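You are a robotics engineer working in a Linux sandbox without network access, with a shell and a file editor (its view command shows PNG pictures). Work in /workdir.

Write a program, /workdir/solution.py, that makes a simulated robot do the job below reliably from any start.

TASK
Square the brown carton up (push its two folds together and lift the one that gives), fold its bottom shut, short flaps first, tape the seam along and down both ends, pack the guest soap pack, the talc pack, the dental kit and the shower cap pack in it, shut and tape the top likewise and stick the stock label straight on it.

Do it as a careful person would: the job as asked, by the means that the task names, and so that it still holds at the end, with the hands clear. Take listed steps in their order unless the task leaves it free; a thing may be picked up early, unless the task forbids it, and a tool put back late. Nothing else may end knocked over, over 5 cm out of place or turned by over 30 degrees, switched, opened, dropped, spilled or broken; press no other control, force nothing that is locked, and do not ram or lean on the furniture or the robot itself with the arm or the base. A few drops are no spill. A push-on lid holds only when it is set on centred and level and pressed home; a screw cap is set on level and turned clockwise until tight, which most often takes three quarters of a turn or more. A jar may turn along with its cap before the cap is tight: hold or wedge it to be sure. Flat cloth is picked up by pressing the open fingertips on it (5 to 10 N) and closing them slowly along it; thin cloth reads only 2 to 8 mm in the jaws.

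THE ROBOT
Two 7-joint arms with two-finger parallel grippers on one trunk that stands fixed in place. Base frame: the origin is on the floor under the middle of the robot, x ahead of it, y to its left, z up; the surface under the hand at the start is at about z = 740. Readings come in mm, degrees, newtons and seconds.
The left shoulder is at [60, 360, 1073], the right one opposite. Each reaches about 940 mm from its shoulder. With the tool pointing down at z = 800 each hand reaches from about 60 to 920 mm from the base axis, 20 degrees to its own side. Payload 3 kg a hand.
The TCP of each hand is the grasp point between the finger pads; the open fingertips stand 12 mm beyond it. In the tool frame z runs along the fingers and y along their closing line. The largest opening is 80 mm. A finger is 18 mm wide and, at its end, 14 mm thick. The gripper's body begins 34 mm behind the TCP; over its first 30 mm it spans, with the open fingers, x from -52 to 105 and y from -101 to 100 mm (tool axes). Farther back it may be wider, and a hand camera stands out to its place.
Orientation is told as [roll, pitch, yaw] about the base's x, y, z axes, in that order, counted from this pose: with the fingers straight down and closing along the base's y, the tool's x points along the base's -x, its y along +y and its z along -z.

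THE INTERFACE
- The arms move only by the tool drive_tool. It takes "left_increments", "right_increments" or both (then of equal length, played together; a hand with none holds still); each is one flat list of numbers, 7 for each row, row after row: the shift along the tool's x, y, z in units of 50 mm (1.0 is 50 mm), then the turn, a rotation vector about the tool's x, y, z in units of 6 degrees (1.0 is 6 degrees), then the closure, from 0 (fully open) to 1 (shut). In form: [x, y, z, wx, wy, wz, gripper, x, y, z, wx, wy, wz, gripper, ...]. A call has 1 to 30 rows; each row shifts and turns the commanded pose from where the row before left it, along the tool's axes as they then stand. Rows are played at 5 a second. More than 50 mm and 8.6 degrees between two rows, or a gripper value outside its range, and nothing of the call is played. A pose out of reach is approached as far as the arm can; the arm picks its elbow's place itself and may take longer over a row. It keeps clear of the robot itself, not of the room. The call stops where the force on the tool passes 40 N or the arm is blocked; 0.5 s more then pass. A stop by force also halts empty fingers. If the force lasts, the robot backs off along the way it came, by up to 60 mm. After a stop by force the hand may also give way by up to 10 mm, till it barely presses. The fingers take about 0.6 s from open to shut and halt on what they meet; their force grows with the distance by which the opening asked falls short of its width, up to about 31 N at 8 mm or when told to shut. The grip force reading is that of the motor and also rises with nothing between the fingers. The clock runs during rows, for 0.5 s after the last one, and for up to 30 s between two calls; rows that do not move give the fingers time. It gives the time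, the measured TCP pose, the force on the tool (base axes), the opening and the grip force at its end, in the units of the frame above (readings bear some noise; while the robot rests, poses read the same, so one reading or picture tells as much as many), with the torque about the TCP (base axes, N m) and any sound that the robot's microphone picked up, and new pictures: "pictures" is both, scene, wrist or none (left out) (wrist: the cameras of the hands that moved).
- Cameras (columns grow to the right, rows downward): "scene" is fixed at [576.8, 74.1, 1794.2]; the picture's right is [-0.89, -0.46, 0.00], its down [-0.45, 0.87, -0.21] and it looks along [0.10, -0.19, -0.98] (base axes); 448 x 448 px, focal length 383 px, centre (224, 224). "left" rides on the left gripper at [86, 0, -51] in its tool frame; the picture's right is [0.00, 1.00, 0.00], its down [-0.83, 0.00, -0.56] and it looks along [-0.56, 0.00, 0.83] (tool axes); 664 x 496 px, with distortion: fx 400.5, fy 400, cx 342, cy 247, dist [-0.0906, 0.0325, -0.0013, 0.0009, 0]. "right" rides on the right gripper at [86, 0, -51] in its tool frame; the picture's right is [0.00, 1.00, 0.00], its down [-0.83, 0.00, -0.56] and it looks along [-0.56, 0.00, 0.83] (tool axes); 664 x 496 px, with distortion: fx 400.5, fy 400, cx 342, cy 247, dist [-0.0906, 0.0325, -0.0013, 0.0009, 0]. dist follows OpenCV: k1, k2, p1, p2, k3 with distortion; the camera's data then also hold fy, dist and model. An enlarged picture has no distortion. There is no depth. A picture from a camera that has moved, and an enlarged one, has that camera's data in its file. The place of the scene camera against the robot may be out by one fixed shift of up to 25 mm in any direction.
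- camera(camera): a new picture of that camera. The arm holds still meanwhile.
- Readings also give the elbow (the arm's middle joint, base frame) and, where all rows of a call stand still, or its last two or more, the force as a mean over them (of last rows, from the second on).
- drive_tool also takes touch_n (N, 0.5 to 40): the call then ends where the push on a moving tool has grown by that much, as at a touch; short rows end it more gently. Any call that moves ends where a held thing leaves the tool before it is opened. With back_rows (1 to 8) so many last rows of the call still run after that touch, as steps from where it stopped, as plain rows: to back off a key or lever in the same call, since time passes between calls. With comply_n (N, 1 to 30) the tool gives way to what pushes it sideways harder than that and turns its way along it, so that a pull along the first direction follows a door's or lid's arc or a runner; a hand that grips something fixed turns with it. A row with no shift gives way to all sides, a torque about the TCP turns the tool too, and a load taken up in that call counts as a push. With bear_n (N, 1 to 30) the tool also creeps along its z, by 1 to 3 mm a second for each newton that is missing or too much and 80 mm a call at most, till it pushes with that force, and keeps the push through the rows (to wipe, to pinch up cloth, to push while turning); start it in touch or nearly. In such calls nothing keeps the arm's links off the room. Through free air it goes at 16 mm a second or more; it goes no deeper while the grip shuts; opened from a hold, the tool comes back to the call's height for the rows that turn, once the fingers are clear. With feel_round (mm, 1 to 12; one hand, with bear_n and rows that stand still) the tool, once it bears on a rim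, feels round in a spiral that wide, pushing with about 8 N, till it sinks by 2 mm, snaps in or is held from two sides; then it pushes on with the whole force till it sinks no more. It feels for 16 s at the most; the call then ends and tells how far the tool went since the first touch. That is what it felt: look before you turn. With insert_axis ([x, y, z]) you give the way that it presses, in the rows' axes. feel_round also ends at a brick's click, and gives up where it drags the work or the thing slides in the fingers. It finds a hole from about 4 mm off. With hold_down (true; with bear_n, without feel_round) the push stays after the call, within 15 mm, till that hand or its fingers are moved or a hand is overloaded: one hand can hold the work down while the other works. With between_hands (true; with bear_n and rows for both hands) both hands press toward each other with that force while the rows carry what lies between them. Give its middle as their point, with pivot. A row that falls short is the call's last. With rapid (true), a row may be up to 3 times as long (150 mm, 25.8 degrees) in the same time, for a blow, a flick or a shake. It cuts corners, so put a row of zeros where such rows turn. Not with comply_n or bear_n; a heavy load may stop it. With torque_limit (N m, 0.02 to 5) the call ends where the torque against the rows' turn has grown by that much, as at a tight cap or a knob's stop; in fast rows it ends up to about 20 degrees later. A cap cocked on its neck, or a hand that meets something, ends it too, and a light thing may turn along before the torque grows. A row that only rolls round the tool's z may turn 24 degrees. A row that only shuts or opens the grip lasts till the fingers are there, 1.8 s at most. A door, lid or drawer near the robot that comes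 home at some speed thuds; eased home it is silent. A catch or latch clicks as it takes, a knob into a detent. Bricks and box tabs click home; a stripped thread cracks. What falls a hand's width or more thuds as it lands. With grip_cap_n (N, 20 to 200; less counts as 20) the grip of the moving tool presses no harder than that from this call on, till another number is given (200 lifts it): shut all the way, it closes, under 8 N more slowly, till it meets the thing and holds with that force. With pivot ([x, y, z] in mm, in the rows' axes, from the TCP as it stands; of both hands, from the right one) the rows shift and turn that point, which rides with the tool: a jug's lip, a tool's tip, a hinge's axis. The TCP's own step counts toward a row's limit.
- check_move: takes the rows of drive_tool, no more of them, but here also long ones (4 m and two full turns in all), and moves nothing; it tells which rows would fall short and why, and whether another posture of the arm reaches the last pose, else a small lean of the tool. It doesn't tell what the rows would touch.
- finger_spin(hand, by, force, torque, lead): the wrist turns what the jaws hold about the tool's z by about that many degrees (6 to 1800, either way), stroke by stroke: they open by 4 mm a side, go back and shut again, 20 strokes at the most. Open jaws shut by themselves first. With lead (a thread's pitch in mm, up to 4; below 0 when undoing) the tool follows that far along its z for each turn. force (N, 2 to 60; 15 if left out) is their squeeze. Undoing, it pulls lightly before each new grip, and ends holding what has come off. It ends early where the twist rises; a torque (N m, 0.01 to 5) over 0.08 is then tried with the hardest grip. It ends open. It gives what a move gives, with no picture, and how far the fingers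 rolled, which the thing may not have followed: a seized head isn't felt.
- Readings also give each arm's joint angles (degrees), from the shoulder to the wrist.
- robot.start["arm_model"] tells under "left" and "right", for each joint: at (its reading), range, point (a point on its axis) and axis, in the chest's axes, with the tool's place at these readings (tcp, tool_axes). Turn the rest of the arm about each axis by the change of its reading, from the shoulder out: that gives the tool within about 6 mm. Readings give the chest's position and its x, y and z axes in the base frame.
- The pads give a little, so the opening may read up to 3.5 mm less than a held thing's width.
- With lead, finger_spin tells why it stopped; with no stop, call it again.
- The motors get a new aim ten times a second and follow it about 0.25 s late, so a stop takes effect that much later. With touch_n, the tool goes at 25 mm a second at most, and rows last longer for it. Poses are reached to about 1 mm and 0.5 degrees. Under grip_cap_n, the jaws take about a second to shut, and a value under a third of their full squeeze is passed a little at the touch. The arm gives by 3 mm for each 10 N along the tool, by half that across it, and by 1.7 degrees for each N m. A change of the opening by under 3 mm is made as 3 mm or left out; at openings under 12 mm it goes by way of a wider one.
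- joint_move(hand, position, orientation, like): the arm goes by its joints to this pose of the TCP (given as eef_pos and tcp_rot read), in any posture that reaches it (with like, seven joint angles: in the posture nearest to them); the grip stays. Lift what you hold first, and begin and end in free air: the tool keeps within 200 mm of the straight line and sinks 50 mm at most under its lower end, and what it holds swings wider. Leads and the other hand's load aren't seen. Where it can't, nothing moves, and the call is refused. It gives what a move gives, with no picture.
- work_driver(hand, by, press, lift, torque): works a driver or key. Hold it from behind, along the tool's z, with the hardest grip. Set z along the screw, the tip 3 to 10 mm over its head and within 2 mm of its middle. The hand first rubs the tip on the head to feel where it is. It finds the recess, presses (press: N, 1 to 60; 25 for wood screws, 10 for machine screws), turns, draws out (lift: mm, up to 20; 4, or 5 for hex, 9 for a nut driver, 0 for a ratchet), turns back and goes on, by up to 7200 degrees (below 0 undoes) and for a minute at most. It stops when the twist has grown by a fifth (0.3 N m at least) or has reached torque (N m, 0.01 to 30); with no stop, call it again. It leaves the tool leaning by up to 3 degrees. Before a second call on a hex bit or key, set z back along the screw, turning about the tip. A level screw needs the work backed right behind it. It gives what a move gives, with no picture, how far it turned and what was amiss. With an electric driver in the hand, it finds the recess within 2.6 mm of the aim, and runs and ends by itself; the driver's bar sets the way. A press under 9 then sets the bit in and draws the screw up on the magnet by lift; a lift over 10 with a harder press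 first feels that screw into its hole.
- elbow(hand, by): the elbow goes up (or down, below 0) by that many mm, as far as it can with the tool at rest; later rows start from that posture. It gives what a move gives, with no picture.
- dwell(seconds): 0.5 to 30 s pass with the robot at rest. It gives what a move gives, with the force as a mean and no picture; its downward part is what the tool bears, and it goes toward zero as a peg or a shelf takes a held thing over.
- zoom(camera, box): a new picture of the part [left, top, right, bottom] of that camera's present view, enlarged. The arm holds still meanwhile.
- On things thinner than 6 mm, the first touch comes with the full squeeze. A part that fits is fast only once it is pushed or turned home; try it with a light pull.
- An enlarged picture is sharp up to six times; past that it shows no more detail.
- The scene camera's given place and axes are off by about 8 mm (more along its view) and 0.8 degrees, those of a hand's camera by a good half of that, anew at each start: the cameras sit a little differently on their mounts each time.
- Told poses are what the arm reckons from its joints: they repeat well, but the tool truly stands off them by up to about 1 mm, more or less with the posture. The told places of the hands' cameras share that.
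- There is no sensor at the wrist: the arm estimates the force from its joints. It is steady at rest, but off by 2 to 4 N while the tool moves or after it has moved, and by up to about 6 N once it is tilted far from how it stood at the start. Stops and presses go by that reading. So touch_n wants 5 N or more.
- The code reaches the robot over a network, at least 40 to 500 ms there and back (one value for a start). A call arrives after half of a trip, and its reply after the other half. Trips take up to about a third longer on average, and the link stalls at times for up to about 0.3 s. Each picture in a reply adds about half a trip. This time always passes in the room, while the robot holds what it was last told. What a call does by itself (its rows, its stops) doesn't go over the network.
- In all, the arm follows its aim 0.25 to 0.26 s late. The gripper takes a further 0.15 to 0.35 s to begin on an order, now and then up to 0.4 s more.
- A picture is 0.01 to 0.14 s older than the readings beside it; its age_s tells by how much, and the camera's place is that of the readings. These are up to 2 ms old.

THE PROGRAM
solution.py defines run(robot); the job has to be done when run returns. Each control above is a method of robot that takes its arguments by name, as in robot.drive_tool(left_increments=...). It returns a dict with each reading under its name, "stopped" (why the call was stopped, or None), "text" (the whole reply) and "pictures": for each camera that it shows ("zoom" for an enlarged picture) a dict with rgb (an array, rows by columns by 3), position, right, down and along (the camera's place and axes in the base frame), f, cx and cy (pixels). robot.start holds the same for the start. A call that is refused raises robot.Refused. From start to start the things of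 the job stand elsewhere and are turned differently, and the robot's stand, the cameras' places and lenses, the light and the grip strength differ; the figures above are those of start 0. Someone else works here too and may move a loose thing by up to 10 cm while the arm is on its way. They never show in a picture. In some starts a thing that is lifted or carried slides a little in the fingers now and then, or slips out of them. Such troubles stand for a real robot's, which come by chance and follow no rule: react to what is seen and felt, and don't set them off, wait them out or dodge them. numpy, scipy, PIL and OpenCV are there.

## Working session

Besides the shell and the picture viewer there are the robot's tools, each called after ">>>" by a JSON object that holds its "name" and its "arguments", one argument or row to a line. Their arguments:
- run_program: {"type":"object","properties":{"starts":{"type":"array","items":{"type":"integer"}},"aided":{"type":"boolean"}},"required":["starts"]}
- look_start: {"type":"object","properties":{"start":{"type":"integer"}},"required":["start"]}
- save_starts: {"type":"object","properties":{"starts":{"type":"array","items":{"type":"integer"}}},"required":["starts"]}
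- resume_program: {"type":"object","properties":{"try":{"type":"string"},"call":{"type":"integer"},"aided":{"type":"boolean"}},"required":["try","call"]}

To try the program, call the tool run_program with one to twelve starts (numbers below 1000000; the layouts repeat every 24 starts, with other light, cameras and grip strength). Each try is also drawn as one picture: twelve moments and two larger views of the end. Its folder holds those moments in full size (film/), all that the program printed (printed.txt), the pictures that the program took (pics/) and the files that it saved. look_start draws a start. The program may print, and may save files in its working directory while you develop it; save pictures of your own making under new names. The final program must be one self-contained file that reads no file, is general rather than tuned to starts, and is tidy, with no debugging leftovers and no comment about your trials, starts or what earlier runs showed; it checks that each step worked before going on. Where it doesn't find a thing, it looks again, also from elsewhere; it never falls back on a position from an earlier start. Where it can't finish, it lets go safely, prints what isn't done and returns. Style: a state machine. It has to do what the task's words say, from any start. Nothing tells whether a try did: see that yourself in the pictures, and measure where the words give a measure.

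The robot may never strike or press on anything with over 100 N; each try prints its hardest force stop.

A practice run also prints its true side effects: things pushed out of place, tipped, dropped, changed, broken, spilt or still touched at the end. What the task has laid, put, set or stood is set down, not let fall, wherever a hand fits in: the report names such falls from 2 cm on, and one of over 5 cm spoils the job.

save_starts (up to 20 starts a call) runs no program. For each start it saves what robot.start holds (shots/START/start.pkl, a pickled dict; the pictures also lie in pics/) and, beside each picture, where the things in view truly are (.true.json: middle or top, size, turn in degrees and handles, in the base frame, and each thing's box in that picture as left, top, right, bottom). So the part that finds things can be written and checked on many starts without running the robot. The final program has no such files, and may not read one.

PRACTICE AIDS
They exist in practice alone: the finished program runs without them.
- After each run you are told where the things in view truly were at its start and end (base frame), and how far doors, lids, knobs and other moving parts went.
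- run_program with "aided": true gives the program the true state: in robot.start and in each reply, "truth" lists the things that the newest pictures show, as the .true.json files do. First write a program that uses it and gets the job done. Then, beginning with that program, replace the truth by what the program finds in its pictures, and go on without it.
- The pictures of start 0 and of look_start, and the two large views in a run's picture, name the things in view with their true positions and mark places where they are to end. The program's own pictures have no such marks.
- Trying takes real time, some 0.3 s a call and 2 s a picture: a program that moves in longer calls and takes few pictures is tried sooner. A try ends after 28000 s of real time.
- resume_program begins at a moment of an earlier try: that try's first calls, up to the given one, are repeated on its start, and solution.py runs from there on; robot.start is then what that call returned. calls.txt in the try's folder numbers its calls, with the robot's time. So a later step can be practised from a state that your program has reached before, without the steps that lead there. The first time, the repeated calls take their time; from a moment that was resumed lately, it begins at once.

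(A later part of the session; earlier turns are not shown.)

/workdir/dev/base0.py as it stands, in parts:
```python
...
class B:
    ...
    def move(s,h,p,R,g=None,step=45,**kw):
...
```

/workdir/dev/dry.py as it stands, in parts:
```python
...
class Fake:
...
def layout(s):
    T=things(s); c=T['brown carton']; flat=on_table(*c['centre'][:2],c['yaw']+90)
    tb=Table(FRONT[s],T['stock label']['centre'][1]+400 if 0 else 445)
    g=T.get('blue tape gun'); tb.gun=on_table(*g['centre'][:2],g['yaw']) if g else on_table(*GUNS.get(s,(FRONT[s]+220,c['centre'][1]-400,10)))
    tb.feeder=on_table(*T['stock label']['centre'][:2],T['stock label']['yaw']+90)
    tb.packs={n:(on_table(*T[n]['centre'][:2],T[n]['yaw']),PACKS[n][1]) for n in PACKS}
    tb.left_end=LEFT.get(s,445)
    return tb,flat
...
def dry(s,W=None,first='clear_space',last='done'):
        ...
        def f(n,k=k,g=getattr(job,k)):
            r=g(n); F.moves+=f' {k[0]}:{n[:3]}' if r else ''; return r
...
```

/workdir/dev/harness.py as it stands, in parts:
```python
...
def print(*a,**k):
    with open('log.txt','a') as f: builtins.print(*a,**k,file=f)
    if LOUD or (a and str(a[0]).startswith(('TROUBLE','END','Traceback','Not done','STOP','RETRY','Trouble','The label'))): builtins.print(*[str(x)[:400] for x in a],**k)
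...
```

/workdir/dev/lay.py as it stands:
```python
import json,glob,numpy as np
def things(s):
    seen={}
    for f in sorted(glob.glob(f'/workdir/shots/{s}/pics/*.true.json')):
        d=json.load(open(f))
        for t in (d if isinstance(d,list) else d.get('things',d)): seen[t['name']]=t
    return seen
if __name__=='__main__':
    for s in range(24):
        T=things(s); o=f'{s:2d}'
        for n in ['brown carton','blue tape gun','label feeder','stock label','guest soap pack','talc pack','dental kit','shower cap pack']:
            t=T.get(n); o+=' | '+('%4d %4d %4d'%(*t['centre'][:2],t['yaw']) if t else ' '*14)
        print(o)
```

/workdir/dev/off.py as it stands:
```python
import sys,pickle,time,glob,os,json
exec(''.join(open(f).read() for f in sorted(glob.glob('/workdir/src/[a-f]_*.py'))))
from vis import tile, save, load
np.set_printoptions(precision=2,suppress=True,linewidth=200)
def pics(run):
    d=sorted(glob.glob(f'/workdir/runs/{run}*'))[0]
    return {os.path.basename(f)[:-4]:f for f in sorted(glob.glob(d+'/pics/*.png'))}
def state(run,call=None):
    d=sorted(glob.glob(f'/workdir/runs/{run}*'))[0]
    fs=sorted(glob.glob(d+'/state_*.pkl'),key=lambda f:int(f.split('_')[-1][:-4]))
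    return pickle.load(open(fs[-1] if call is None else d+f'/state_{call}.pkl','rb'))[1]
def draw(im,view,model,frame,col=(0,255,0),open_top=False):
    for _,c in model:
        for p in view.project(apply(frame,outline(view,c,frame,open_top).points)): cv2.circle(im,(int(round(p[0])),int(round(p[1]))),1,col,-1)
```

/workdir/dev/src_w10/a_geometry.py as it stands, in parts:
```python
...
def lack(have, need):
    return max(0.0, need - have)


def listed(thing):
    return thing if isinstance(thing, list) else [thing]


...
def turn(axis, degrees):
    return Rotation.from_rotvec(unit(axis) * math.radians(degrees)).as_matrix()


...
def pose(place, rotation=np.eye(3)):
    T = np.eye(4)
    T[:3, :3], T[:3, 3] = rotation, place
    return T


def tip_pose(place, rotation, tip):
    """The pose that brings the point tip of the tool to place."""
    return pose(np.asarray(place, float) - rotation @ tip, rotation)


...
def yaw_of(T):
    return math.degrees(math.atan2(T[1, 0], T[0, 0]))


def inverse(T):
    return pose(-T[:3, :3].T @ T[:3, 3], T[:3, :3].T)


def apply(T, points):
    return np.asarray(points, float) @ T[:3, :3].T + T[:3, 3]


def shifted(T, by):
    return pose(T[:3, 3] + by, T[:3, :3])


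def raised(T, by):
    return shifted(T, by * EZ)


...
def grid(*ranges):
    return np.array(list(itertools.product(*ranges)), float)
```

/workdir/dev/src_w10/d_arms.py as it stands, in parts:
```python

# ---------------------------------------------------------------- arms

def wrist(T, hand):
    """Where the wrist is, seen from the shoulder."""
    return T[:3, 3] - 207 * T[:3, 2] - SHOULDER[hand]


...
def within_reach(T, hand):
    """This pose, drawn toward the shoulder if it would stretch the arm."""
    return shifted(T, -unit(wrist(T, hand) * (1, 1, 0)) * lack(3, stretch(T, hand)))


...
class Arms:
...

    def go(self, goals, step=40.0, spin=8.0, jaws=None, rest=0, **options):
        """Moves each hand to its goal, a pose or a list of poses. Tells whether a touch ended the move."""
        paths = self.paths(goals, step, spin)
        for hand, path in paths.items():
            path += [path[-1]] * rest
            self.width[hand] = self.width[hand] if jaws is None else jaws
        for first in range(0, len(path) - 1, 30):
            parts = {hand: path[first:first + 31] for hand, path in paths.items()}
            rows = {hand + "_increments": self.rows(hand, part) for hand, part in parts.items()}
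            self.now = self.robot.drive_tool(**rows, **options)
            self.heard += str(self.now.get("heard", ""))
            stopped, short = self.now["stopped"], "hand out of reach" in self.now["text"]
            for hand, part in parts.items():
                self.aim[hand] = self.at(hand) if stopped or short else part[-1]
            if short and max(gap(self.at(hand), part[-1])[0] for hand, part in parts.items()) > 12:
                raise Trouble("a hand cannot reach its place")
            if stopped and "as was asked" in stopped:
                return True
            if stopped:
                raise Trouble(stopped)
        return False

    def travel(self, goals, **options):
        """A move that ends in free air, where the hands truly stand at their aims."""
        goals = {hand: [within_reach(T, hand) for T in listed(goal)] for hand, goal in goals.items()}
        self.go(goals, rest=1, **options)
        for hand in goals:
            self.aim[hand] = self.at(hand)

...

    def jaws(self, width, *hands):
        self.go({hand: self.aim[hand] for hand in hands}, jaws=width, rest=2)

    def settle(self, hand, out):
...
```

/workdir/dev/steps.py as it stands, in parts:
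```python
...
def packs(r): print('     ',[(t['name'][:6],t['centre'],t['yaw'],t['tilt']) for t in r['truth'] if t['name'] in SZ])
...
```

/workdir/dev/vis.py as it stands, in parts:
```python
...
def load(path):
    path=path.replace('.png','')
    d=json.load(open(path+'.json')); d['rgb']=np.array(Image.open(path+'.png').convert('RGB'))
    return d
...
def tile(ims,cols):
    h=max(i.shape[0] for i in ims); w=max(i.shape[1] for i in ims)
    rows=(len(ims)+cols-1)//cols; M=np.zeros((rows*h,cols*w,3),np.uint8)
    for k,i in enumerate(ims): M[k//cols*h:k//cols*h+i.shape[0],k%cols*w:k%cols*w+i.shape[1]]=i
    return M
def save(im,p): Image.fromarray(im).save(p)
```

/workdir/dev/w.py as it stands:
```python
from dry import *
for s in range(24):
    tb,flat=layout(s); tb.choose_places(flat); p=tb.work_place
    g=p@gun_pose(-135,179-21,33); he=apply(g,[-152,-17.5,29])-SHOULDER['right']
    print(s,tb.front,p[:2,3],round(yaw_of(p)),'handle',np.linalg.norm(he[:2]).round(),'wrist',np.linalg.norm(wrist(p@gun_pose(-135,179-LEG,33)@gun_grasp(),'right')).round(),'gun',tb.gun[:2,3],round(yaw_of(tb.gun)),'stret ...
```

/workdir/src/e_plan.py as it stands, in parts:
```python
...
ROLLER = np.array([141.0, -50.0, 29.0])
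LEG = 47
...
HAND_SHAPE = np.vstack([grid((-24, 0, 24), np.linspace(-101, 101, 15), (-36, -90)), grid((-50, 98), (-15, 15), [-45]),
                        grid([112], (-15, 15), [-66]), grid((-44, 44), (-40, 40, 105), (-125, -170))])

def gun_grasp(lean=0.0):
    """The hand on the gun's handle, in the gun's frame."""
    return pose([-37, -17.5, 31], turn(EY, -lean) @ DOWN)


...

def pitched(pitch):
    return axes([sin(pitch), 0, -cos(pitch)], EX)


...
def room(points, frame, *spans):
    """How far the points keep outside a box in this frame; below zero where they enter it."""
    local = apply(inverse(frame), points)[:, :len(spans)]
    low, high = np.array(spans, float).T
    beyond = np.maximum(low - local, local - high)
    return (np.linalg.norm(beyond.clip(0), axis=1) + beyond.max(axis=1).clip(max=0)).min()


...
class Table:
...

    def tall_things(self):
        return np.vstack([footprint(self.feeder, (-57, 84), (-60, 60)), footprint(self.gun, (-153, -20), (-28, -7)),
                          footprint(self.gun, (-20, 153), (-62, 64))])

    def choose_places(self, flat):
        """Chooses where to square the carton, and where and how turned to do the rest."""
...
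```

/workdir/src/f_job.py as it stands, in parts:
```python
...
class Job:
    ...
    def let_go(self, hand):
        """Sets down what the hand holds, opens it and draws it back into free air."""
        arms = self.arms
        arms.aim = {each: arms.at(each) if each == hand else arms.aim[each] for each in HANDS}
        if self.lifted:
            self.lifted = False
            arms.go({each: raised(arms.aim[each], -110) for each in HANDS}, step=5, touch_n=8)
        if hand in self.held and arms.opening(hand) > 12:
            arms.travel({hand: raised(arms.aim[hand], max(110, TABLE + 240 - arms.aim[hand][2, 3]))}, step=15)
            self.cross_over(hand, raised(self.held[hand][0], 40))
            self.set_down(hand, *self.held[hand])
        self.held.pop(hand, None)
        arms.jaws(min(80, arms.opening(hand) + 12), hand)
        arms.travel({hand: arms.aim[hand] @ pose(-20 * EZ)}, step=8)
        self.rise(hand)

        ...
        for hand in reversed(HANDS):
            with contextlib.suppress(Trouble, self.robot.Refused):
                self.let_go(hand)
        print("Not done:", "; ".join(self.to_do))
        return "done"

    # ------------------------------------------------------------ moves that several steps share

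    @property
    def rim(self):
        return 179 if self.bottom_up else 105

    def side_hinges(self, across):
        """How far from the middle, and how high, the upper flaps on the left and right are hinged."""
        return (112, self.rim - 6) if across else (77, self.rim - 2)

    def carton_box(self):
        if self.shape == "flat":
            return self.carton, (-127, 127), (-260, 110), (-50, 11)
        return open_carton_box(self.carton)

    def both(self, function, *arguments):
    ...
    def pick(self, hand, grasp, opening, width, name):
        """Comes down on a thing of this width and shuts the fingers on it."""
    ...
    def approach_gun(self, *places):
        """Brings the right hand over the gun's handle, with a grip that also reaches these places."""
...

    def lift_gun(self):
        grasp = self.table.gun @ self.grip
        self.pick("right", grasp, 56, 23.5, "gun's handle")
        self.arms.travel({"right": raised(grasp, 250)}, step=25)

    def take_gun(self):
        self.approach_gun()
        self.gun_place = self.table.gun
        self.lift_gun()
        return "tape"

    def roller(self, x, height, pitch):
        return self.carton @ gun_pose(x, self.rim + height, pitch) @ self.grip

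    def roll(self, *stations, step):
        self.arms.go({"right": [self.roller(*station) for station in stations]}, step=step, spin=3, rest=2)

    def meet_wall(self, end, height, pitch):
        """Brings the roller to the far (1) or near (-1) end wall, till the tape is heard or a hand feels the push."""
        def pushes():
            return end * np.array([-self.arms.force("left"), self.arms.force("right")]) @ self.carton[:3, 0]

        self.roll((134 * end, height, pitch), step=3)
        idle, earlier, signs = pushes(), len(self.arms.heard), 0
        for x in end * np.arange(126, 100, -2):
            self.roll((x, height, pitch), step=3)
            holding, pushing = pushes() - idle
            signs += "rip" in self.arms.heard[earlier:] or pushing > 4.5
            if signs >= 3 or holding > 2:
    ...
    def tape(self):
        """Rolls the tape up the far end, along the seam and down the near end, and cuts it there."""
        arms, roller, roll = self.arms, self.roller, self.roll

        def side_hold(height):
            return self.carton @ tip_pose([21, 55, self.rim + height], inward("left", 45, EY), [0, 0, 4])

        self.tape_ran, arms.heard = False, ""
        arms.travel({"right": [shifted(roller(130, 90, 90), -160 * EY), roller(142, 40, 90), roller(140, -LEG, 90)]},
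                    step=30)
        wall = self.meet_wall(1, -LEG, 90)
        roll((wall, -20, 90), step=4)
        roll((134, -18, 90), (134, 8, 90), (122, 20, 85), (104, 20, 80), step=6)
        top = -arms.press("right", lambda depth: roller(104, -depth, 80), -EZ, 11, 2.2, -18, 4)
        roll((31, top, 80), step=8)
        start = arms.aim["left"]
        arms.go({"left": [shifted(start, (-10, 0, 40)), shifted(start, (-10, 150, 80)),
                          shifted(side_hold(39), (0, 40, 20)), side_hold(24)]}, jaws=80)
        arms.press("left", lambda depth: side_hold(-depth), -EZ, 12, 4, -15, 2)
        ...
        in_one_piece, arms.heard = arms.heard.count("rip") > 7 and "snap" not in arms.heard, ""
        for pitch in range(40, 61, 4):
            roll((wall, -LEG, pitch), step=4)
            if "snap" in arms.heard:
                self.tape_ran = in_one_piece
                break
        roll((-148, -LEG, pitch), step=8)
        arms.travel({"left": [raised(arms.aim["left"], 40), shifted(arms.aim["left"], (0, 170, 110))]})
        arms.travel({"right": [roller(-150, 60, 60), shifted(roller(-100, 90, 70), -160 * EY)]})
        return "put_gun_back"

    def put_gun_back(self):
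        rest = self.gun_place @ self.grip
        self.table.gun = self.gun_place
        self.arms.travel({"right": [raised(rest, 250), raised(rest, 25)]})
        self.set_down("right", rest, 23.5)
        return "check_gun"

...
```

```bash
cd /workdir/dev; python3 w.py 2>&1 | cut -c1-200; python3 - <<'E'
from dry import *
for s in range(24):
    tb,flat=layout(s); tb.choose_places(flat); p=tb.work_place
    print(s,'nose',apply(inverse(p)@tb.gun,ROLLER)[:2],'yaw',round(yaw_of(inverse(p)@tb.gun)),'nose-front',round(apply(tb.gun,grid((153,),(-62,64),(0,)))[:,0].max()-tb.front),'feeder',apply(inverse(p),tb.feeder[:3,3])[:2],'packs ymin',min(round(f[1,3]) for f,_ in tb.packs.values()))
E
```

```text
0 517 [ 647. -150.] 0 handle 307.0 wrist 329.0 gun [ 741. -596.] -2 stretch -92 feeder [843. 124.]
1 420 [ 570. -150.] 10 handle 212.0 wrist 297.0 gun [ 634. -586.] 10 stretch -187 feeder [745.  50.]
2 418 [ 578. -270.] 5 handle 167.0 wrist 315.0 gun [ 662. -717.] 29 stretch -86 feeder [776. -69.]
3 517 [ 647. -150.] 0 handle 307.0 wrist 329.0 gun [ 772. -629.] 24 stretch -36 feeder [856. 104.]
4 367 [ 567. -240.] 15 handle 158.0 wrist 348.0 gun [ 590. -583.] 3 stretch -231 feeder [719. -51.]
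5 468 [ 618. -190.] 0 handle 259.0 wrist 304.0 gun [ 673. -612.] -2 stretch -148 feeder [839.  35.]
6 467 [ 617. -150.] 0 handle 286.0 wrist 300.0 gun [ 701. -497.] 4 stretch -157 feeder [818.  93.]
7 518 [ 638. -160.] 0 handle 294.0 wrist 321.0 gun [ 744. -641.] 9 stretch -66 feeder [845.   0.]
8 517 [ 637. -160.] 0 handle 293.0 wrist 320.0 gun [ 736. -637.] 10 stretch -74 feeder [845.   0.]
9 517 [ 647. -150.] 0 handle 307.0 wrist 329.0 gun [ 733. -623.] 10 stretch -83 feeder [877.  26.]
10 517 [ 647. -160.] 0 handle 300.0 wrist 330.0 gun [ 811. -558.] 35 stretch -17 feeder [864.  -8.]
11 468 [ 608. -190.] 0 handle 251.0 wrist 294.0 gun [ 684. -636.] 10 stretch -121 feeder [795.   0.]
12 517 [ 627. -190.] 0 handle 266.0 wrist 313.0 gun [ 737. -659.] 10 stretch -64 feeder [838. -17.]
13 420 [ 580. -210.] 5 handle 198.0 wrist 295.0 gun [ 640. -609.] 10 stretch -172 feeder [768.  42.]
14 468 [ 608. -200.] 0 handle 245.0 wrist 296.0 gun [ 688. -559.] 10 stretch -148 feeder [801.  35.]
15 468 [ 618. -150.] 0 handle 287.0 wrist 301.0 gun [ 688. -714.] 10 stretch -79 feeder [818.  18.]
16 320 [ 550. -250.] 0 handle 168.0 wrist 256.0 gun [ 545. -591.] 10 stretch -262 feeder [648.  53.]
17 517 [ 637. -160.] 5 handle 273.0 wrist 340.0 gun [ 737. -625.] 10 stretch -78 feeder [845.   0.]
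18 567 [ 677. -160.] -5 handle 345.0 wrist 342.0 gun [ 824. -655.] 24 stretch 21 feeder [903. -31.]
19 418 [ 558. -200.] 10 handle 171.0 wrist 297.0 gun [ 638. -594.] 10 stretch -180 feeder [754.  28.]
20 468 [ 608. -200.] 0 handle 245.0 wrist 296.0 gun [ 646. -539.] 8 stretch -195 feeder [729.  99.]
21 517 [ 637. -170.] 0 handle 286.0 wrist 320.0 gun [ 724. -722.] -1 stretch -52 feeder [871. -49.]
22 468 [ 608. -100.] 0 handle 319.0 wrist 296.0 gun [ 684. -486.] 10 stretch -173 feeder [795. 150.]
23 517 [ 647. -150.] 0 handle 307.0 wrist 329.0 gun [ 737. -525.] 10 stretch -113 feeder [845. 100.]
0 nose [ 233. -501.] yaw -2 nose-front 379 feeder [196. 274.] packs ymin -20
1 nose [ 128. -490.] yaw 0 nose-front 375 feeder [207. 167.] packs ymin -33
2 nose [ 194. -441.] yaw 24 nose-front 408 feeder [215. 183.] packs ymin -127
3 nose [ 274. -467.] yaw 24 nose-front 420 feeder [209. 254.] packs ymin 67
4 nose [  61. -415.] yaw -12 nose-front 379 feeder [196. 143.] packs ymin -29
5 nose [ 194. -477.] yaw -2 nose-front 360 feeder [221. 225.] packs ymin -15
6 nose [ 228. -387.] yaw 4 nose-front 391 feeder [201. 243.] packs ymin 109
7 nose [ 253. -508.] yaw 9 nose-front 387 feeder [207. 160.] packs ymin -37
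8 nose [ 247. -502.] yaw 10 nose-front 380 feeder [208. 160.] packs ymin 10
9 nose [ 234. -498.] yaw 10 nose-front 377 feeder [230. 176.] packs ymin 0
10 nose [ 308. -358.] yaw 35 nose-front 455 feeder [217. 152.] packs ymin -32
11 nose [ 224. -471.] yaw 10 nose-front 377 feeder [187. 190.] packs ymin -33
12 nose [ 258. -494.] yaw 10 nose-front 381 feeder [211. 173.] packs ymin -17
13 nose [ 170. -440.] yaw 5 nose-front 381 feeder [209. 235.] packs ymin 11
14 nose [ 228. -384.] yaw 10 nose-front 381 feeder [193. 235.] packs ymin 90
15 nose [ 218. -589.] yaw 10 nose-front 381 feeder [200. 168.] packs ymin -131
16 nose [ 143. -366.] yaw 10 nose-front 386 feeder [ 98. 303.] packs ymin -105
17 nose [ 204. -509.] yaw 5 nose-front 381 feeder [221. 141.] packs ymin -44
18 nose [ 337. -456.] yaw 29 nose-front 422 feeder [214. 148.] packs ymin -10
19 nose [ 151. -452.] yaw 0 nose-front 381 feeder [233. 191.] packs ymin -1
20 nose [ 185. -369.] yaw 8 nose-front 338 feeder [121. 299.] packs ymin -32
21 nose [ 227. -604.] yaw -1 nose-front 361 feeder [234. 121.] packs ymin -65
22 nose [ 224. -411.] yaw 10 nose-front 377 feeder [187. 250.] packs ymin 109
23 nose [ 238. -400.] yaw 10 nose-front 381 feeder [198. 250.] packs ymin 103
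```

```bash
cd /workdir; python3 - <<'E'
p='src/d_arms.py'; s=open(p).read()
s=s.replace('''    def go(self, goals, step=40.0, spin=8.0, jaws=None, rest=0, **options):
        """Moves each hand to its goal, a pose or a list of poses. Tells whether a touch ended the move."""
        paths = self.paths(goals, step, spin)
        for hand, path in paths.items():
            path += [path[-1]] * rest
''','''    def go(self, goals, step=40.0, spin=8.0, jaws=None, rest=0, exact=True, **options):
        """Moves each hand to its goal, a pose or a list of poses. Tells whether a touch ended the move."""
        paths = self.paths(goals, step, spin)
        for hand, path in paths.items():
            path[1:] = [T if exact else within_reach(T, hand) for T in path[1:] + [path[-1]] * rest]
''')
s=s.replace('''        goals = {hand: [within_reach(T, hand) for T in listed(goal)] for hand, goal in goals.items()}
        self.go(goals, rest=1, **options)
''','''        goals = {hand: [within_reach(T, hand) for T in listed(goal)] for hand, goal in goals.items()}
        self.go(goals, rest=1, exact=False, **options)
''')
s=s.replace('''    def jaws(self, width, *hands):
        self.go({hand: self.aim[hand] for hand in hands}, jaws=width, rest=2)
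''','''    def jaws(self, width, hand, force=200):
        self.go({hand: self.aim[hand]}, jaws=width, rest=2, grip_cap_n=force)
''')
open(p,'w').write(s)
E
grep -n "arms.jaws(" src/*.py
```

```text
src/f_job.py:86:        arms.jaws(min(80, arms.opening(hand) + 12), hand)
src/f_job.py:148:        arms.jaws(0, hand)
src/f_job.py:157:        arms.jaws(max(50, width + 9) if hand == "right" else width + 9, hand)
src/f_job.py:530:        arms.jaws(0, "left")
src/f_job.py:540:        arms.jaws(56, "left")
src/f_job.py:749:        arms.jaws(0, "left")
```

```bash
cd /workdir; python3 - <<'E'
p='src/d_arms.py'; s=open(p).read()
s=s.replace('''    def jaws(self, width, hand, force=200):
        self.go({hand: self.aim[hand]}, jaws=width, rest=2, grip_cap_n=force)
''','''    def jaws(self, width, hand):
        self.go({hand: self.aim[hand]}, jaws=width, rest=2, grip_cap_n=HARDEST_GRIP[hand])
''')
s=s.replace('''# ---------------------------------------------------------------- arms

''','''# ---------------------------------------------------------------- arms

HARDEST_GRIP = {"left": 30, "right": 200}


''')
open(p,'w').write(s)
E
cd dev; cat ds.py vis.py | head -80; for r in 075_start10 075_start13 075_start18 075_start20 075_start2; do echo == $r; tail -c 900 ../runs/$r/log.txt | cut -c1-300; done
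```

```text
from off import *
def shots(run):
    """call -> (state name, camera, file, job state, reply)"""
    d=f'/workdir/runs/{run}'; st,log=pickle.load(open(d+'/log.pkl','rb'))
    fs=[f for f in sorted(glob.glob(d+'/pics/*.png'),key=lambda f:int(f.split('/')[-1].split('_')[0])) if not os.path.basename(f).startswith('000_')]
    cams=[(n,s,kw['camera'],r) for n,s,k,kw,r in log if k=='camera']
    calls=sorted(int(f.split('_')[-1][:-4]) for f in glob.glob(d+'/state_*.pkl')); out={}
    for (n,s,c,r),f in zip(cams,fs):
        k=max(k for k in calls if k<n) if s!='survey' else calls[1]
        out[n]=(s,c,f,pickle.load(open(d+f'/state_{k}.pkl','rb'))[1])
    return out
def view_of(shot):
    s,c,f,S=shot; return View(load(f),S['arms']['mount'][c],S['arms']['table_tone'][c],80)
def job_of(S):
    job=Job.__new__(Job); job.__dict__.update(S['job']); job.table=Table(0,0); job.table.__dict__.update(S['table']); return job
def looks(run):
    P=shots(run)
    for n,a in P.items():
        b=P.get(n+1)
        if b and a[1]=='left' and b[1]=='right' and a[0]!='survey':
            job=job_of(a[3]); V=[view_of(a),view_of(b)]
            if a[0] in('check_standing','check_flip'): job.shape='open'
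            if a[0]=='check_flip': job.bottom_up=False
            model = {"flat": FLAT_CARTON}.get(job.shape) or [(["card"], block(*((157, 227) if job.across else (227, 157)), job.rim))]
            if a[0]=='size_up': model=tube_model(90); job.shape='tube'
            job.carton,sc=fit(V,model,[job.carton],36,12,job.shape=='open')
            yield a[0],n,job,V,[a[2],b[2]]
import json, numpy as np, cv2, sys
from PIL import Image
def load(path):
    path=path.replace('.png','')
    d=json.load(open(path+'.json')); d['rgb']=np.array(Image.open(path+'.png').convert('RGB'))
    return d
def project(c,P):
    P=np.asarray(P,float)-np.array(c['position'])
    x,y,z=P@np.array(c['right']),P@np.array(c['down']),P@np.array(c['along'])
    x,y=x/z,y/z
    if c.get('dist') is not None:
        k1,k2,p1,p2,k3=c['dist']; r=x*x+y*y; g=1+r*(k1+r*(k2+r*k3))
        x,y=x*g+2*p1*x*y+p2*(r+2*x*x), y*g+p1*(r+2*y*y)+2*p2*x*y
    return np.stack([c['f']*x+c['cx'],c.get('fy',c['f'])*y+c['cy']],-1)
def rect(c,o,u,v,ur,vr,s=3,grid=10):
    us=np.arange(ur[0]*s,ur[1]*s)/s; vs=np.arange(vr[1]*s,vr[0]*s,-1)/s
    U,V=np.meshgrid(us,vs)
    P=np.array(o)+U[...,None]*np.array(u)+V[...,None]*np.array(v)
    q=(project(c,P)-0.5).astype(np.float32)
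    im=cv2.remap(c['rgb'],q[...,0],q[...,1],cv2.INTER_CUBIC)
    ov=im.copy()
    for a in range(int(np.ceil(ur[0]/grid))*grid,ur[1],grid):
        x=int((a-ur[0])*s); cv2.line(ov,(x,0),(x,im.shape[0]),(0,255,255) if a%(5*grid) else (255,0,0),1)
    for a in range(int(np.ceil(vr[0]/grid))*grid,vr[1],grid):
        y=int((vr[1]-a)*s); cv2.line(ov,(0,y),(im.shape[1],y),(0,255,255) if a%(5*grid) else (255,0,0),1)
    im=cv2.addWeighted(im,.75,ov,.25,0)
    for a in range(int(np.ceil(ur[0]/grid/2))*grid*2,ur[1],grid*2): cv2.putText(im,str(a),(int((a-ur[0])*s)-8,10),0,.35,(255,255,0))
    for a in range(int(np.ceil(vr[0]/grid/2))*grid*2,vr[1],grid*2): cv2.putText(im,str(a),(0,int((vr[1]-a)*s)+4),0,.35,(255,255,0))
    return im
def tile(ims,cols):
    h=max(i.shape[0] for i in ims); w=max(i.shape[1] for i in ims)
    rows=(len(ims)+cols-1)//cols; M=np.zeros((rows*h,cols*w,3),np.uint8)
    for k,i in enumerate(ims): M[k//cols*h:k//cols*h+i.shape[0],k%cols*w:k%cols*w+i.shape[1]]=i
    return M
def save(im,p): Image.fromarray(im).save(p)
== 075_start10
 hand cannot reach its place
[recover 161][check_gun 167]  gun [ 822. -647.] 55 s=0.77
    #170 R p=[ 810. -680.  844.] e=[0. 0. 0.] F=[ 1.4 -1.2  0.1] o=55.7  right hand out of reach, approached as far as the arm can: row 4 (row 4: the arm is stretched; short by 12.0 mm and 0.0 degrees)Trouble in check_gun: a hand cannot reach its place
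[recover 170][check_gun 176]  gun [ 823. -645.] 55 s=0.78
    #179 R p=[ 811. -678.  845.] e=[0. 0. 0.] F=[ 0.2 -0.9 -0.1] o=55.7  right hand out of reach, approached as far as the arm can: row 4 (row 4: the arm is stretched; short by 12.0 mm and 0.0 degrees)Trouble in check_gun: a hand cannot reach its place
[recover 179][give_up 185]Not done: shut and tape the bottom; pack the talc pack; pack the guest soap pack; pack the shower cap pack; pack the dental kit; shut and tape the top; stick the label on
END 191 404.4
W=88.8 B[88 88 53 53] T[. -0 . 1] t90
== 075_start13
07. -713.] 40 s=0.00  gun [ 844. -294.] -11 s=0.00  gun [ 860. -304.] -4 s=0.00  gun [ 851. -282.] -111 s=0.00  gun [ 693. -666.] 40 s=0.00Trouble in check_gun: the tape gun is not to be found
[recover 268][check_gun 274]  gun [ 712. -709.] 39 s=0.00  gun [ 848. -295.] -9 s=0.00  gun [ 816. -324.] -16 s=0.00  gun [ 851. -282.] -111 s=0.00  gun [ 700. -664.] 50 s=0.00Trouble in check_gun: the tape gun is not to be found
[recover 288][check_gun 294]  gun [ 702. -704.] 38 s=0.00  gun [ 841. -296.] -16 s=0.00  gun [ 860. -304.] -4 s=0.00  gun [ 851. -282.] -111 s=0.00  gun [ 702. -661.] 65 s=0.00Trouble in check_gun: the tape gun is not to be found
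[recover 308][give_up 314]Not done: shut and tape the bottom; pack the talc pack; pack the guest soap pack; pack the shower cap pack; pack the dental kit; shut and tape the top; stick the label on
END 320 606.0
W=88 B[89 89 53 53] T[. -0 . 1] t90
== 075_start18
not to be found
[recover 378][check_gun 384]  gun [ 962. -207.] -129 s=0.00  gun [ 838. -669.] 24 s=0.00  gun [ 934. -209.] -136 s=0.00  gun [ 990. -185.] -122 s=0.00  gun [ 819. -661.] 30 s=0.00Trouble in check_gun: the tape gun is not to be found
[recover 398][check_gun 404]  gun [ 971. -211.] -128 s=0.00  gun [ 826. -674.] 14 s=0.00  gun [ 951. -196.] -134 s=0.00  gun [ 922. -200.] -164 s=0.29  gun [ 822. -662.] 27 s=0.00Trouble in check_gun: the tape gun is not to be found
[recover 418][check_gun 424]  gun [ 970. -208.] -130 s=0.00  gun [ 846. -633.] 17 s=0.00  gun [ 932. -210.] -137 s=0.00  gun [ 939. -220.] -164 s=0.28  gun [ 826. -649.] 31 s=0.00Trouble in check_gun: the tape gun is not to be found
[recover 438][give_up 444]Not done: shut and tape the top; stick the label on
END 450 976.6
W=89.4 B[. 90 90 .] T[88 88 53 53] t90 tal=[-72, 9, 24]t0 sho=[3, 6, 49]t0 den=[-2, 9, 77]t0
== 075_start20
 [ 640. -540.] -4 s=0.00  gun [ 664. -515.] -3 s=0.00  gun [ 724. -337.] -3 s=0.00  gun [ 839. -231.] -115 s=0.00  gun [ 665. -516.] -5 s=0.00Trouble in check_gun: the tape gun is not to be found
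[recover 221][check_gun 227]  gun [ 635. -544.] -2 s=0.00  gun [ 627. -530.] 8 s=0.00  gun [ 740. -341.] -6 s=0.00  gun [ 839. -230.] -116 s=0.00  gun [ 668. -514.] 12 s=0.00Trouble in check_gun: the tape gun is not to be found
[recover 241][check_gun 247]  gun [ 630. -540.] 6 s=0.00  gun [ 645. -531.] 19 s=0.00  gun [ 725. -337.] -3 s=0.00  gun [ 839. -231.] -117 s=0.00  gun [ 663. -527.] -7 s=0.00Trouble in check_gun: the tape gun is not to be found
[recover 261][give_up 267]Not done: shut and tape the bottom; pack the talc pack; pack the guest soap pack; pack the shower cap pack; pack the dental kit; shut and tape the top; stick the label on
END 273 517.2
W=88.6 B[88 88 53 53] T[. 0 . 1] t90
== 075_start2
  842.] e=[0. 0. 0.] F=[ 1.3 -0.8 -1.6] o=46.4 snap left hand out of reach, approached as far as the arm can: row 1 (row 1: the arm is stretched; short by 15.0 mm and 0.0 degrees)Trouble in pack: a hand cannot reach its place
[recover 390][check_pack 402]  fits 0.54 0.54  C [ 573. -274.] -0 s=0.54 a=90 e=[ 0.4 -3. ] 1.0 W=89.1 B[90 90 . .] T[-36 -38 -36 -37] t90
 shows=0.000[pack 406]  pack talc [468.  52.] 106 (88, 48, 34) s=0.72
    #416 L p=[ 580. -224.  842.] e=[0. 0. 0.] F=[ 0.8 -0.4 -2. ] o=46.4 snap left hand out of reach, approached as far as the arm can: row 1 (row 1: the arm is stretched; short by 14.0 mm and 0.0 degrees)Trouble in pack: a hand cannot reach its place
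[give_up 416]Not done: pack the talc pack; pack the guest soap pack; pack the shower cap pack; pack the dental kit; shut and tape the top; stick the label on
END 428 864.8
W=89.1 B[90 . . .] T[-36 -38 -36 -37] t90
```

```bash
cd /workdir/dev; python3 - <<'E'
from vis import *
import glob
ims=[]
for r in ('075_start13','075_start18','075_start20'):
    fs=sorted(glob.glob(f'/workdir/runs/{r}/pics/*.png'),key=lambda f:int(f.split('/')[-1].split('_')[0]))
    im=load([f for f in fs if 'scene' in f][-1])['rgb']; ims.append(cv2.resize(im[30:330,100:400],(496,496),interpolation=cv2.INTER_CUBIC))
for r in ('075_start13','075_start18','075_start20'):
    fs=sorted(glob.glob(f'/workdir/runs/{r}/pics/*right.png'),key=lambda f:int(f.split('/')[-1].split('_')[0]))
    ims.append(load(fs[-2])['rgb'][:,:496].copy())
save(tile(ims,3),'m1.png')
E
```

```text
(no output)
```

View /workdir/dev/m1.png

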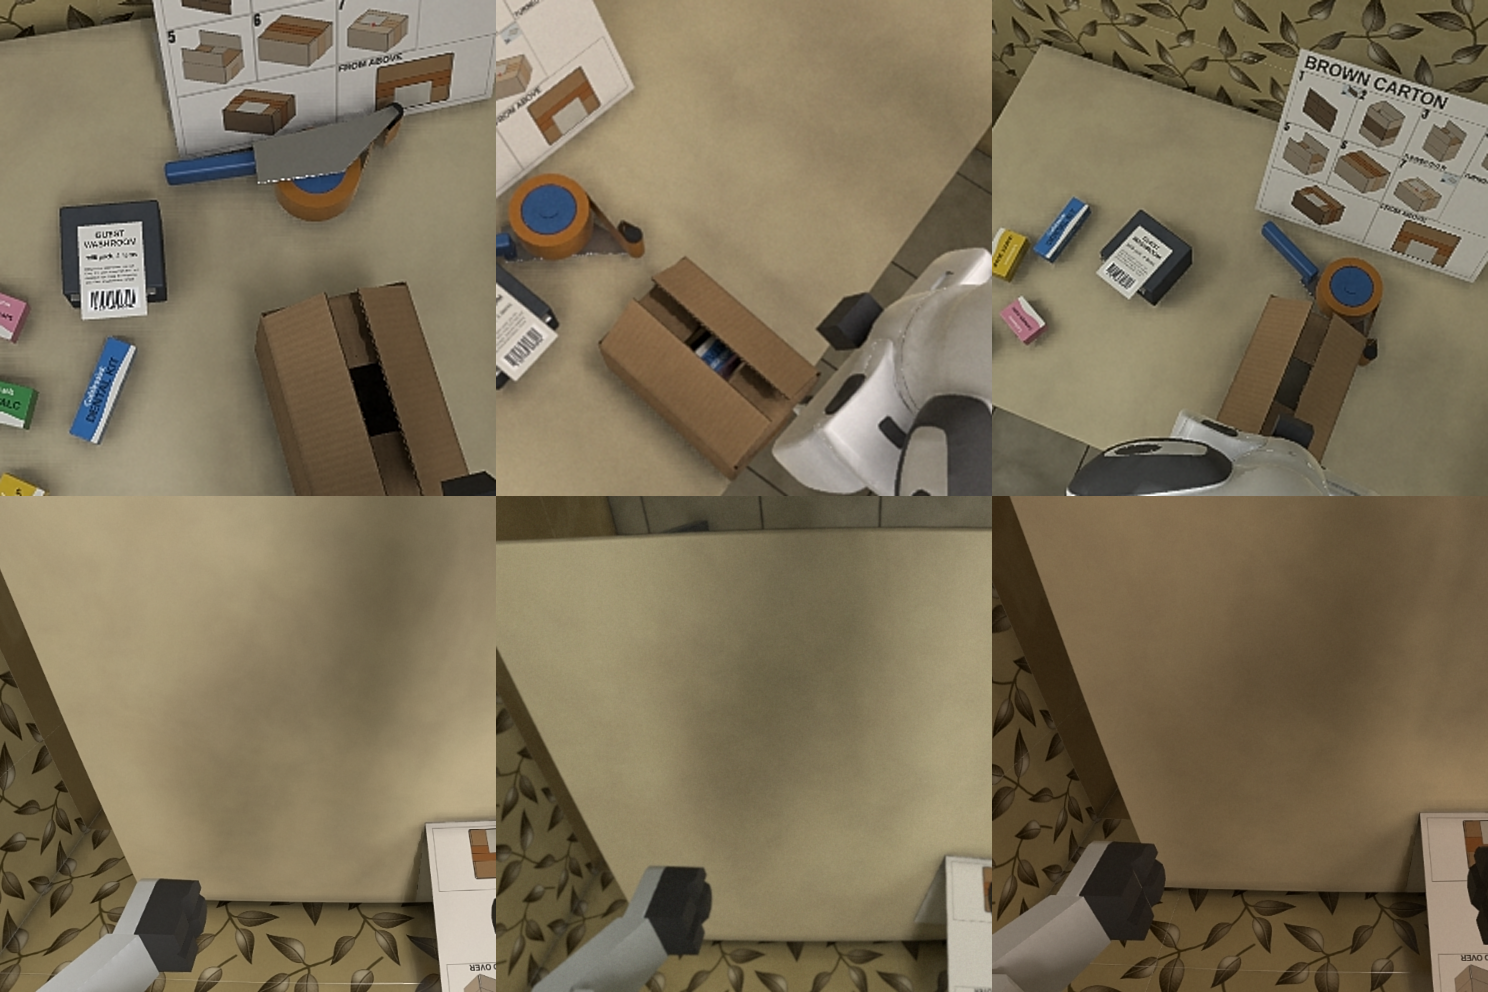

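```bash
cd /workdir; python3 - <<'E'
p='src/e_plan.py'; s=open(p).read()
old=s[s.index('def gun_grasp('):s.index('def pitched(')]
new='''GUN_SHAPE = np.vstack([grid(np.linspace(-20, 153, 5), (-62, 64), (0, 58)),
                       grid(np.linspace(-152, -45, 5), (-28, -7), (14, 44))])


def gun_grasp(lean=0.0, twist=0.0):
    """The hand on the gun's handle, in the gun's frame."""
    return pose([-37, -17.5, 31], turn(EY, -lean) @ turn(EZ, twist) @ DOWN)


def gun_pose(x, z, pitch, y=0.0, roll=90.0):
    """The gun with its roller at x along the seam and z above the table, pitched nose down; unrolled, it lies flat."""
    return tip_pose([x, y, z], turn(EX, roll) @ turn(EZ, -pitch), ROLLER)


'''
s=s.replace('\n\n'+old,new)
s=s.replace('''    def tall_things(self):''','''    @property
    def board(self):
        """A box behind the face of the board that leans at the back of the table."""
        return pose([self.front + 425, 0, TABLE], turn(EY, 26)), (0, 500), (-450, 100), (-100, 400)

    def tall_things(self):''')
open(p,'w').write(s)

p='src/f_job.py'; s=open(p).read()
old=s[s.index('    def lift_gun(self):'):s.index('    def roller(self')]
new='''    def lift_gun(self):
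        self.pick("right", self.table.gun @ self.grip, 56, 23.5, "gun's handle")

    def take_gun(self):
        self.approach_gun()
        self.gun_place = self.table.gun
        self.lift_gun()
        return "tape"

    def resting(self):
        """The gun's place on the table as a station: the arguments of gun_pose in the carton's frame."""
        local = inverse(self.carton) @ self.gun_place
        x, y, z = apply(local, ROLLER)
        return x, z, -yaw_of(local), y, 0

    def swing(self, *stations):
        """Carries the gun through these stations, low over the table and clear of the board and the carton."""
        shape, way = np.vstack([GUN_SHAPE, apply(self.grip, HAND_SHAPE)]), []
        for station in np.vstack([np.linspace(a, b, 16)[bool(way):] for a, b in zip(stations, stations[1:])]):
            T = self.carton @ gun_pose(*station)
            T = raised(T, lack(apply(T, shape)[:, 2].min(), TABLE + 18))
            T = shifted(T, -lack(room(apply(T, shape), *self.table.board), 4) * EX)
            while room(apply(T, shape), self.carton, (-114, 114), (-79, 79), (0, self.rim + 20)) < 10:
                T = shifted(T, -5 * self.carton[:3, 1])
            way.append(T @ self.grip)
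        self.arms.travel({"right": way})

'''
s=s.replace(old,new)
s=s.replace('''        arms.travel({"right": [shifted(roller(130, 90, 90), -160 * EY), roller(142, 40, 90), roller(140, -LEG, 90)]},
                    step=30)
''','''        self.swing(self.resting(), (150, 0, 90, -390, 0), (145, self.rim - LEG, 90, -125, 90))
        arms.travel({"right": roller(140, -LEG, 90)}, step=30)
''')
s=s.replace('''        arms.travel({"right": [roller(-150, 60, 60), shifted(roller(-100, 90, 70), -160 * EY)]})
        return "put_gun_back"
''','''        beside = -148, self.rim - LEG, pitch, -140, 90
        arms.travel({"right": self.carton @ gun_pose(*beside) @ self.grip}, step=30)
        self.swing(beside, self.resting())
        return "put_gun_back"
''')
s=s.replace('''        self.arms.travel({"right": [raised(rest, 250), raised(rest, 25)]})
        self.set_down''','''        self.set_down''')
open(p,'w').write(s)
E
sed -i 's/np.linspace(a, b, 16)\[bool(way):\]/np.linspace(a, b, 16)/' src/f_job.py; cd dev; time python3 dry.py 2>&1 | cut -c1-330
```

```text
0 Q[ 657. -170.] W[ 647. -150.]0 rll p:gue p:den || stand_u:L j7+8
1 Q[ 540. -170.] W[ 570. -150.]10 rrlrrrrl p:gue p:den || tape:R j4+7 d14
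2 Q[ 548. -270.] W[ 578. -270.]5 rrll p:gue p:den || tape:R d-28
3 Q[ 657. -170.] W[ 647. -150.]0 rll p:den || stand_u:L j7+8
4 Q[ 487. -170.] W[ 567. -240.]15 llrlrrrrr p:gue p:den || tape:R d-29 | take_la2:L sv7
5 Q[ 588. -200.] W[ 618. -190.]0 rll p:gue || tape:R j4+7 | pack22:L sv5
6 Q[ 607. -100.] W[ 617. -150.]0 rllr p:tal p:gue || tape:R j4+6
7 Q[ 638. -170.] W[ 638. -160.]0 rll p:gue p:den || 
8 Q[ 637. -170.] W[ 637. -160.]0 rl p:gue s:den p:den s:tal || 
9 Q[ 627. -200.] W[ 647. -150.]0 rll p:tal p:den || 
10 Q[ 657. -170.] W[ 647. -160.]0 rll p:gue p:den || 
11 Q[ 588. -200.] W[ 608. -190.]0 rllr p:gue || tape:R j4+5
12 Q[ 627. -190.] W[ 627. -190.]0 lrll p:sho p:gue s:den || 
13 Q[ 530. -210.] W[ 580. -210.]5 rrrrlrrrrl p:sho s:den p:den || tape:R j4+7 d8
14 Q[ 588. -170.] W[ 608. -200.]0 rrll p:den || tape:R j4+6
15 Q[ 608. -220.] W[ 618. -150.]0 rl p:gue p:sho p:den p:tal || tape:R j4+6 | pack22:L sv6
16 Q[ 450. -170.] W[ 550. -250.]0 lllrrrrlrrrrrrl p:gue p:den || tape:R j4+1 | pack22:L sv6 | tape22:R j4+3
17 Q[ 637. -170.] W[ 637. -160.]5 lrll p:gue p:den || tape:R d10
18 Q[ 677. -140.] W[ 677. -160.]-5 lrrlrl p:sho p:gue p:den || stand_u:L j7+5 | stand_u:R j7+7 | tape:R d9 | take_la2:L j4-7
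19 Q[ 548. -170.] W[ 558. -200.]10 rlrrrrrl s:gue p:gue || tape:R d2
20 Q[ 578. -180.] W[ 608. -200.]0 lrlr p:tal p:gue s:den || tape:R j4+6
21 Q[ 647. -180.] W[ 637. -170.]0 rll p:tal p:den s:gue p:gue || 
22 Q[ 578. -100.] W[ 608. -100.]0 rrrrrrlrrrrl s:den p:den s:tal || tape:R j4+4 | tape22:R j4+8 sv5
23 Q[ 627. -130.] W[ 647. -150.]0 rll s:den p:den || 
real	1m18.069s
user	2m30.184s
sys	0m0.213s
```

```bash
cd /workdir/dev; cat > t1.py <<'E'
from dry import *
for s in map(int,sys.argv[1:]):
    job,F=dry(s,last='flip')
    R=[r for r in F.rec if r['state']=='tape' and r['h']=='right']
    print(s)
    for i,r in enumerate(R):
        if r['d']<20 or i%8==0 and i<50: print(i,r['n'],apply(inverse(job.carton),r['T'][:3,3]),'q',r['q'],'elbow',r['P'][3],'d',round(r['d']))
E
python3 t1.py 2 | head -60
```

```text
2
0 92 [  18. -483.   49.] q [-45.  49.  12.  90. -14.  43. -55.] elbow [ 280. -551. 1221.] d 164
8 92 [  47. -281.   49.] q [-20.  37.   2. 111.  -3.  32.  16.] elbow [ 301. -443. 1277.] d 50
11 92 [ 100. -234.   49.] q [-10.  41.  -2. 103.   2.  36.  42.] elbow [ 325. -410. 1257.] d 9
12 92 [ 120. -224.   49.] q [-8. 43. -3. 98.  3. 38. 50.] elbow [ 334. -402. 1246.] d -2
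13 92 [ 141. -216.   49.] q [-6. 46. -4. 93.  5. 41. 57.] elbow [ 343. -394. 1232.] d -10
14 92 [ 162. -213.   49.] q [-4. 49. -6. 87.  6. 44. 65.] elbow [ 352. -388. 1216.] d -16
15 92 [ 182. -212.   49.] q [-3. 53. -7. 80.  8. 47. 73.] elbow [ 361. -385. 1198.] d -28
16 92 [ 182. -196.   69.] q [-5. 51. -4. 81. 11. 51. 70.] elbow [ 355. -393. 1209.] d -15
17 92 [ 182. -181.   88.] q [-8. 49. -1. 81. 15. 54. 68.] elbow [ 350. -401. 1218.] d -2
18 92 [ 181. -168.  106.] q [-10.  48.   2.  80.  19.  58.  65.] elbow [ 345. -409. 1224.] d 10
19 92 [ 181. -158.  124.] q [-13.  47.   5.  79.  22.  62.  64.] elbow [ 342. -417. 1228.] d 20
24 92 [ 179. -128.  224.] q [-25.  48.  16.  71.  39.  84.  61.] elbow [ 332. -460. 1225.] d 63
32 94 [175. -77. 310.] q [-33.  53.  28.  71.  61.  97.  62.] elbow [ 328. -490. 1206.] d 77
40 96 [158.  -2. 310.] q [-32.  45.  31.  85.  65.  90.  57.] elbow [ 316. -469. 1244.] d 56
48 97 [144.  -2. 322.] q [-33.  42.  31.  88.  65.  90.  56.] elbow [ 304. -470. 1260.] d 63
```

```bash
cd /workdir; sed -i 's/(150, 0, 90, -390, 0)/(150, 0, 90, -390, 30)/' src/f_job.py; cd dev; python3 dry.py 2 4 13 19 18 16 22 10 2>&1 | cut -c1-330; python3 t1.py 2 | head; grep -o "\[take_gun [0-9]*\]" ../runs/075_start{0,4,21}/log.txt
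```

```text
2 Q[ 548. -270.] W[ 578. -270.]5 rrll p:gue p:den || 
4 Q[ 487. -170.] W[ 567. -240.]15 llrlrrrrr p:gue p:den || take_la2:L sv7
13 Q[ 530. -210.] W[ 580. -210.]5 rrrlrrrrl p:sho s:den p:den || tape:R j4+7
19 Q[ 548. -170.] W[ 558. -200.]10 rlrrrrrl s:gue p:gue || 
18 Q[ 677. -140.] W[ 677. -160.]-5 lrlrl p:sho p:gue p:den || stand_u:L j7+5 | stand_u:R j7+7 | take_la2:L j4-7
16 Q[ 450. -170.] W[ 550. -250.]0 lllrrrrlrrrrrrl p:gue p:den || tape:R j4+1 | pack22:L sv6 | tape22:R j4+3
22 Q[ 578. -100.] W[ 608. -100.]0 rrrrrrlrrrrl s:den p:den s:tal || tape:R j4+4 | tape22:R sv5
10 Q[ 657. -170.] W[ 647. -160.]0 rll p:gue p:den || 
2
0 92 [  18. -483.   49.] q [-45.  49.  12.  90. -14.  43. -55.] elbow [ 280. -551. 1221.] d 164
8 92 [  47. -287.   89.] q [-33.  36.  13. 105.   9.  47.   3.] elbow [ 280. -480. 1282.] d 98
16 92 [ 182. -226.  151.] q [-24.  54.  11.  64.  23.  77.  60.] elbow [ 344. -468. 1192.] d 58
24 92 [ 179. -161.  243.] q [-32.  57.  23.  60.  41.  94.  63.] elbow [ 336. -495. 1184.] d 82
32 94 [175. -77. 310.] q [-36.  54.  33.  71.  58.  95.  63.] elbow [ 326. -499. 1202.] d 82
40 96 [158.  -2. 310.] q [-35.  47.  36.  85.  61.  87.  58.] elbow [ 314. -480. 1240.] d 60
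48 97 [144.  -2. 322.] q [-37.  44.  36.  89.  62.  88.  57.] elbow [ 302. -481. 1256.] d 67
../runs/075_start0/log.txt:[take_gun 115]
../runs/075_start0/log.txt:[take_gun 316]
../runs/075_start4/log.txt:[take_gun 113]
../runs/075_start4/log.txt:[take_gun 308]
../runs/075_start21/log.txt:[take_gun 137]
../runs/075_start21/log.txt:[take_gun 333]
```

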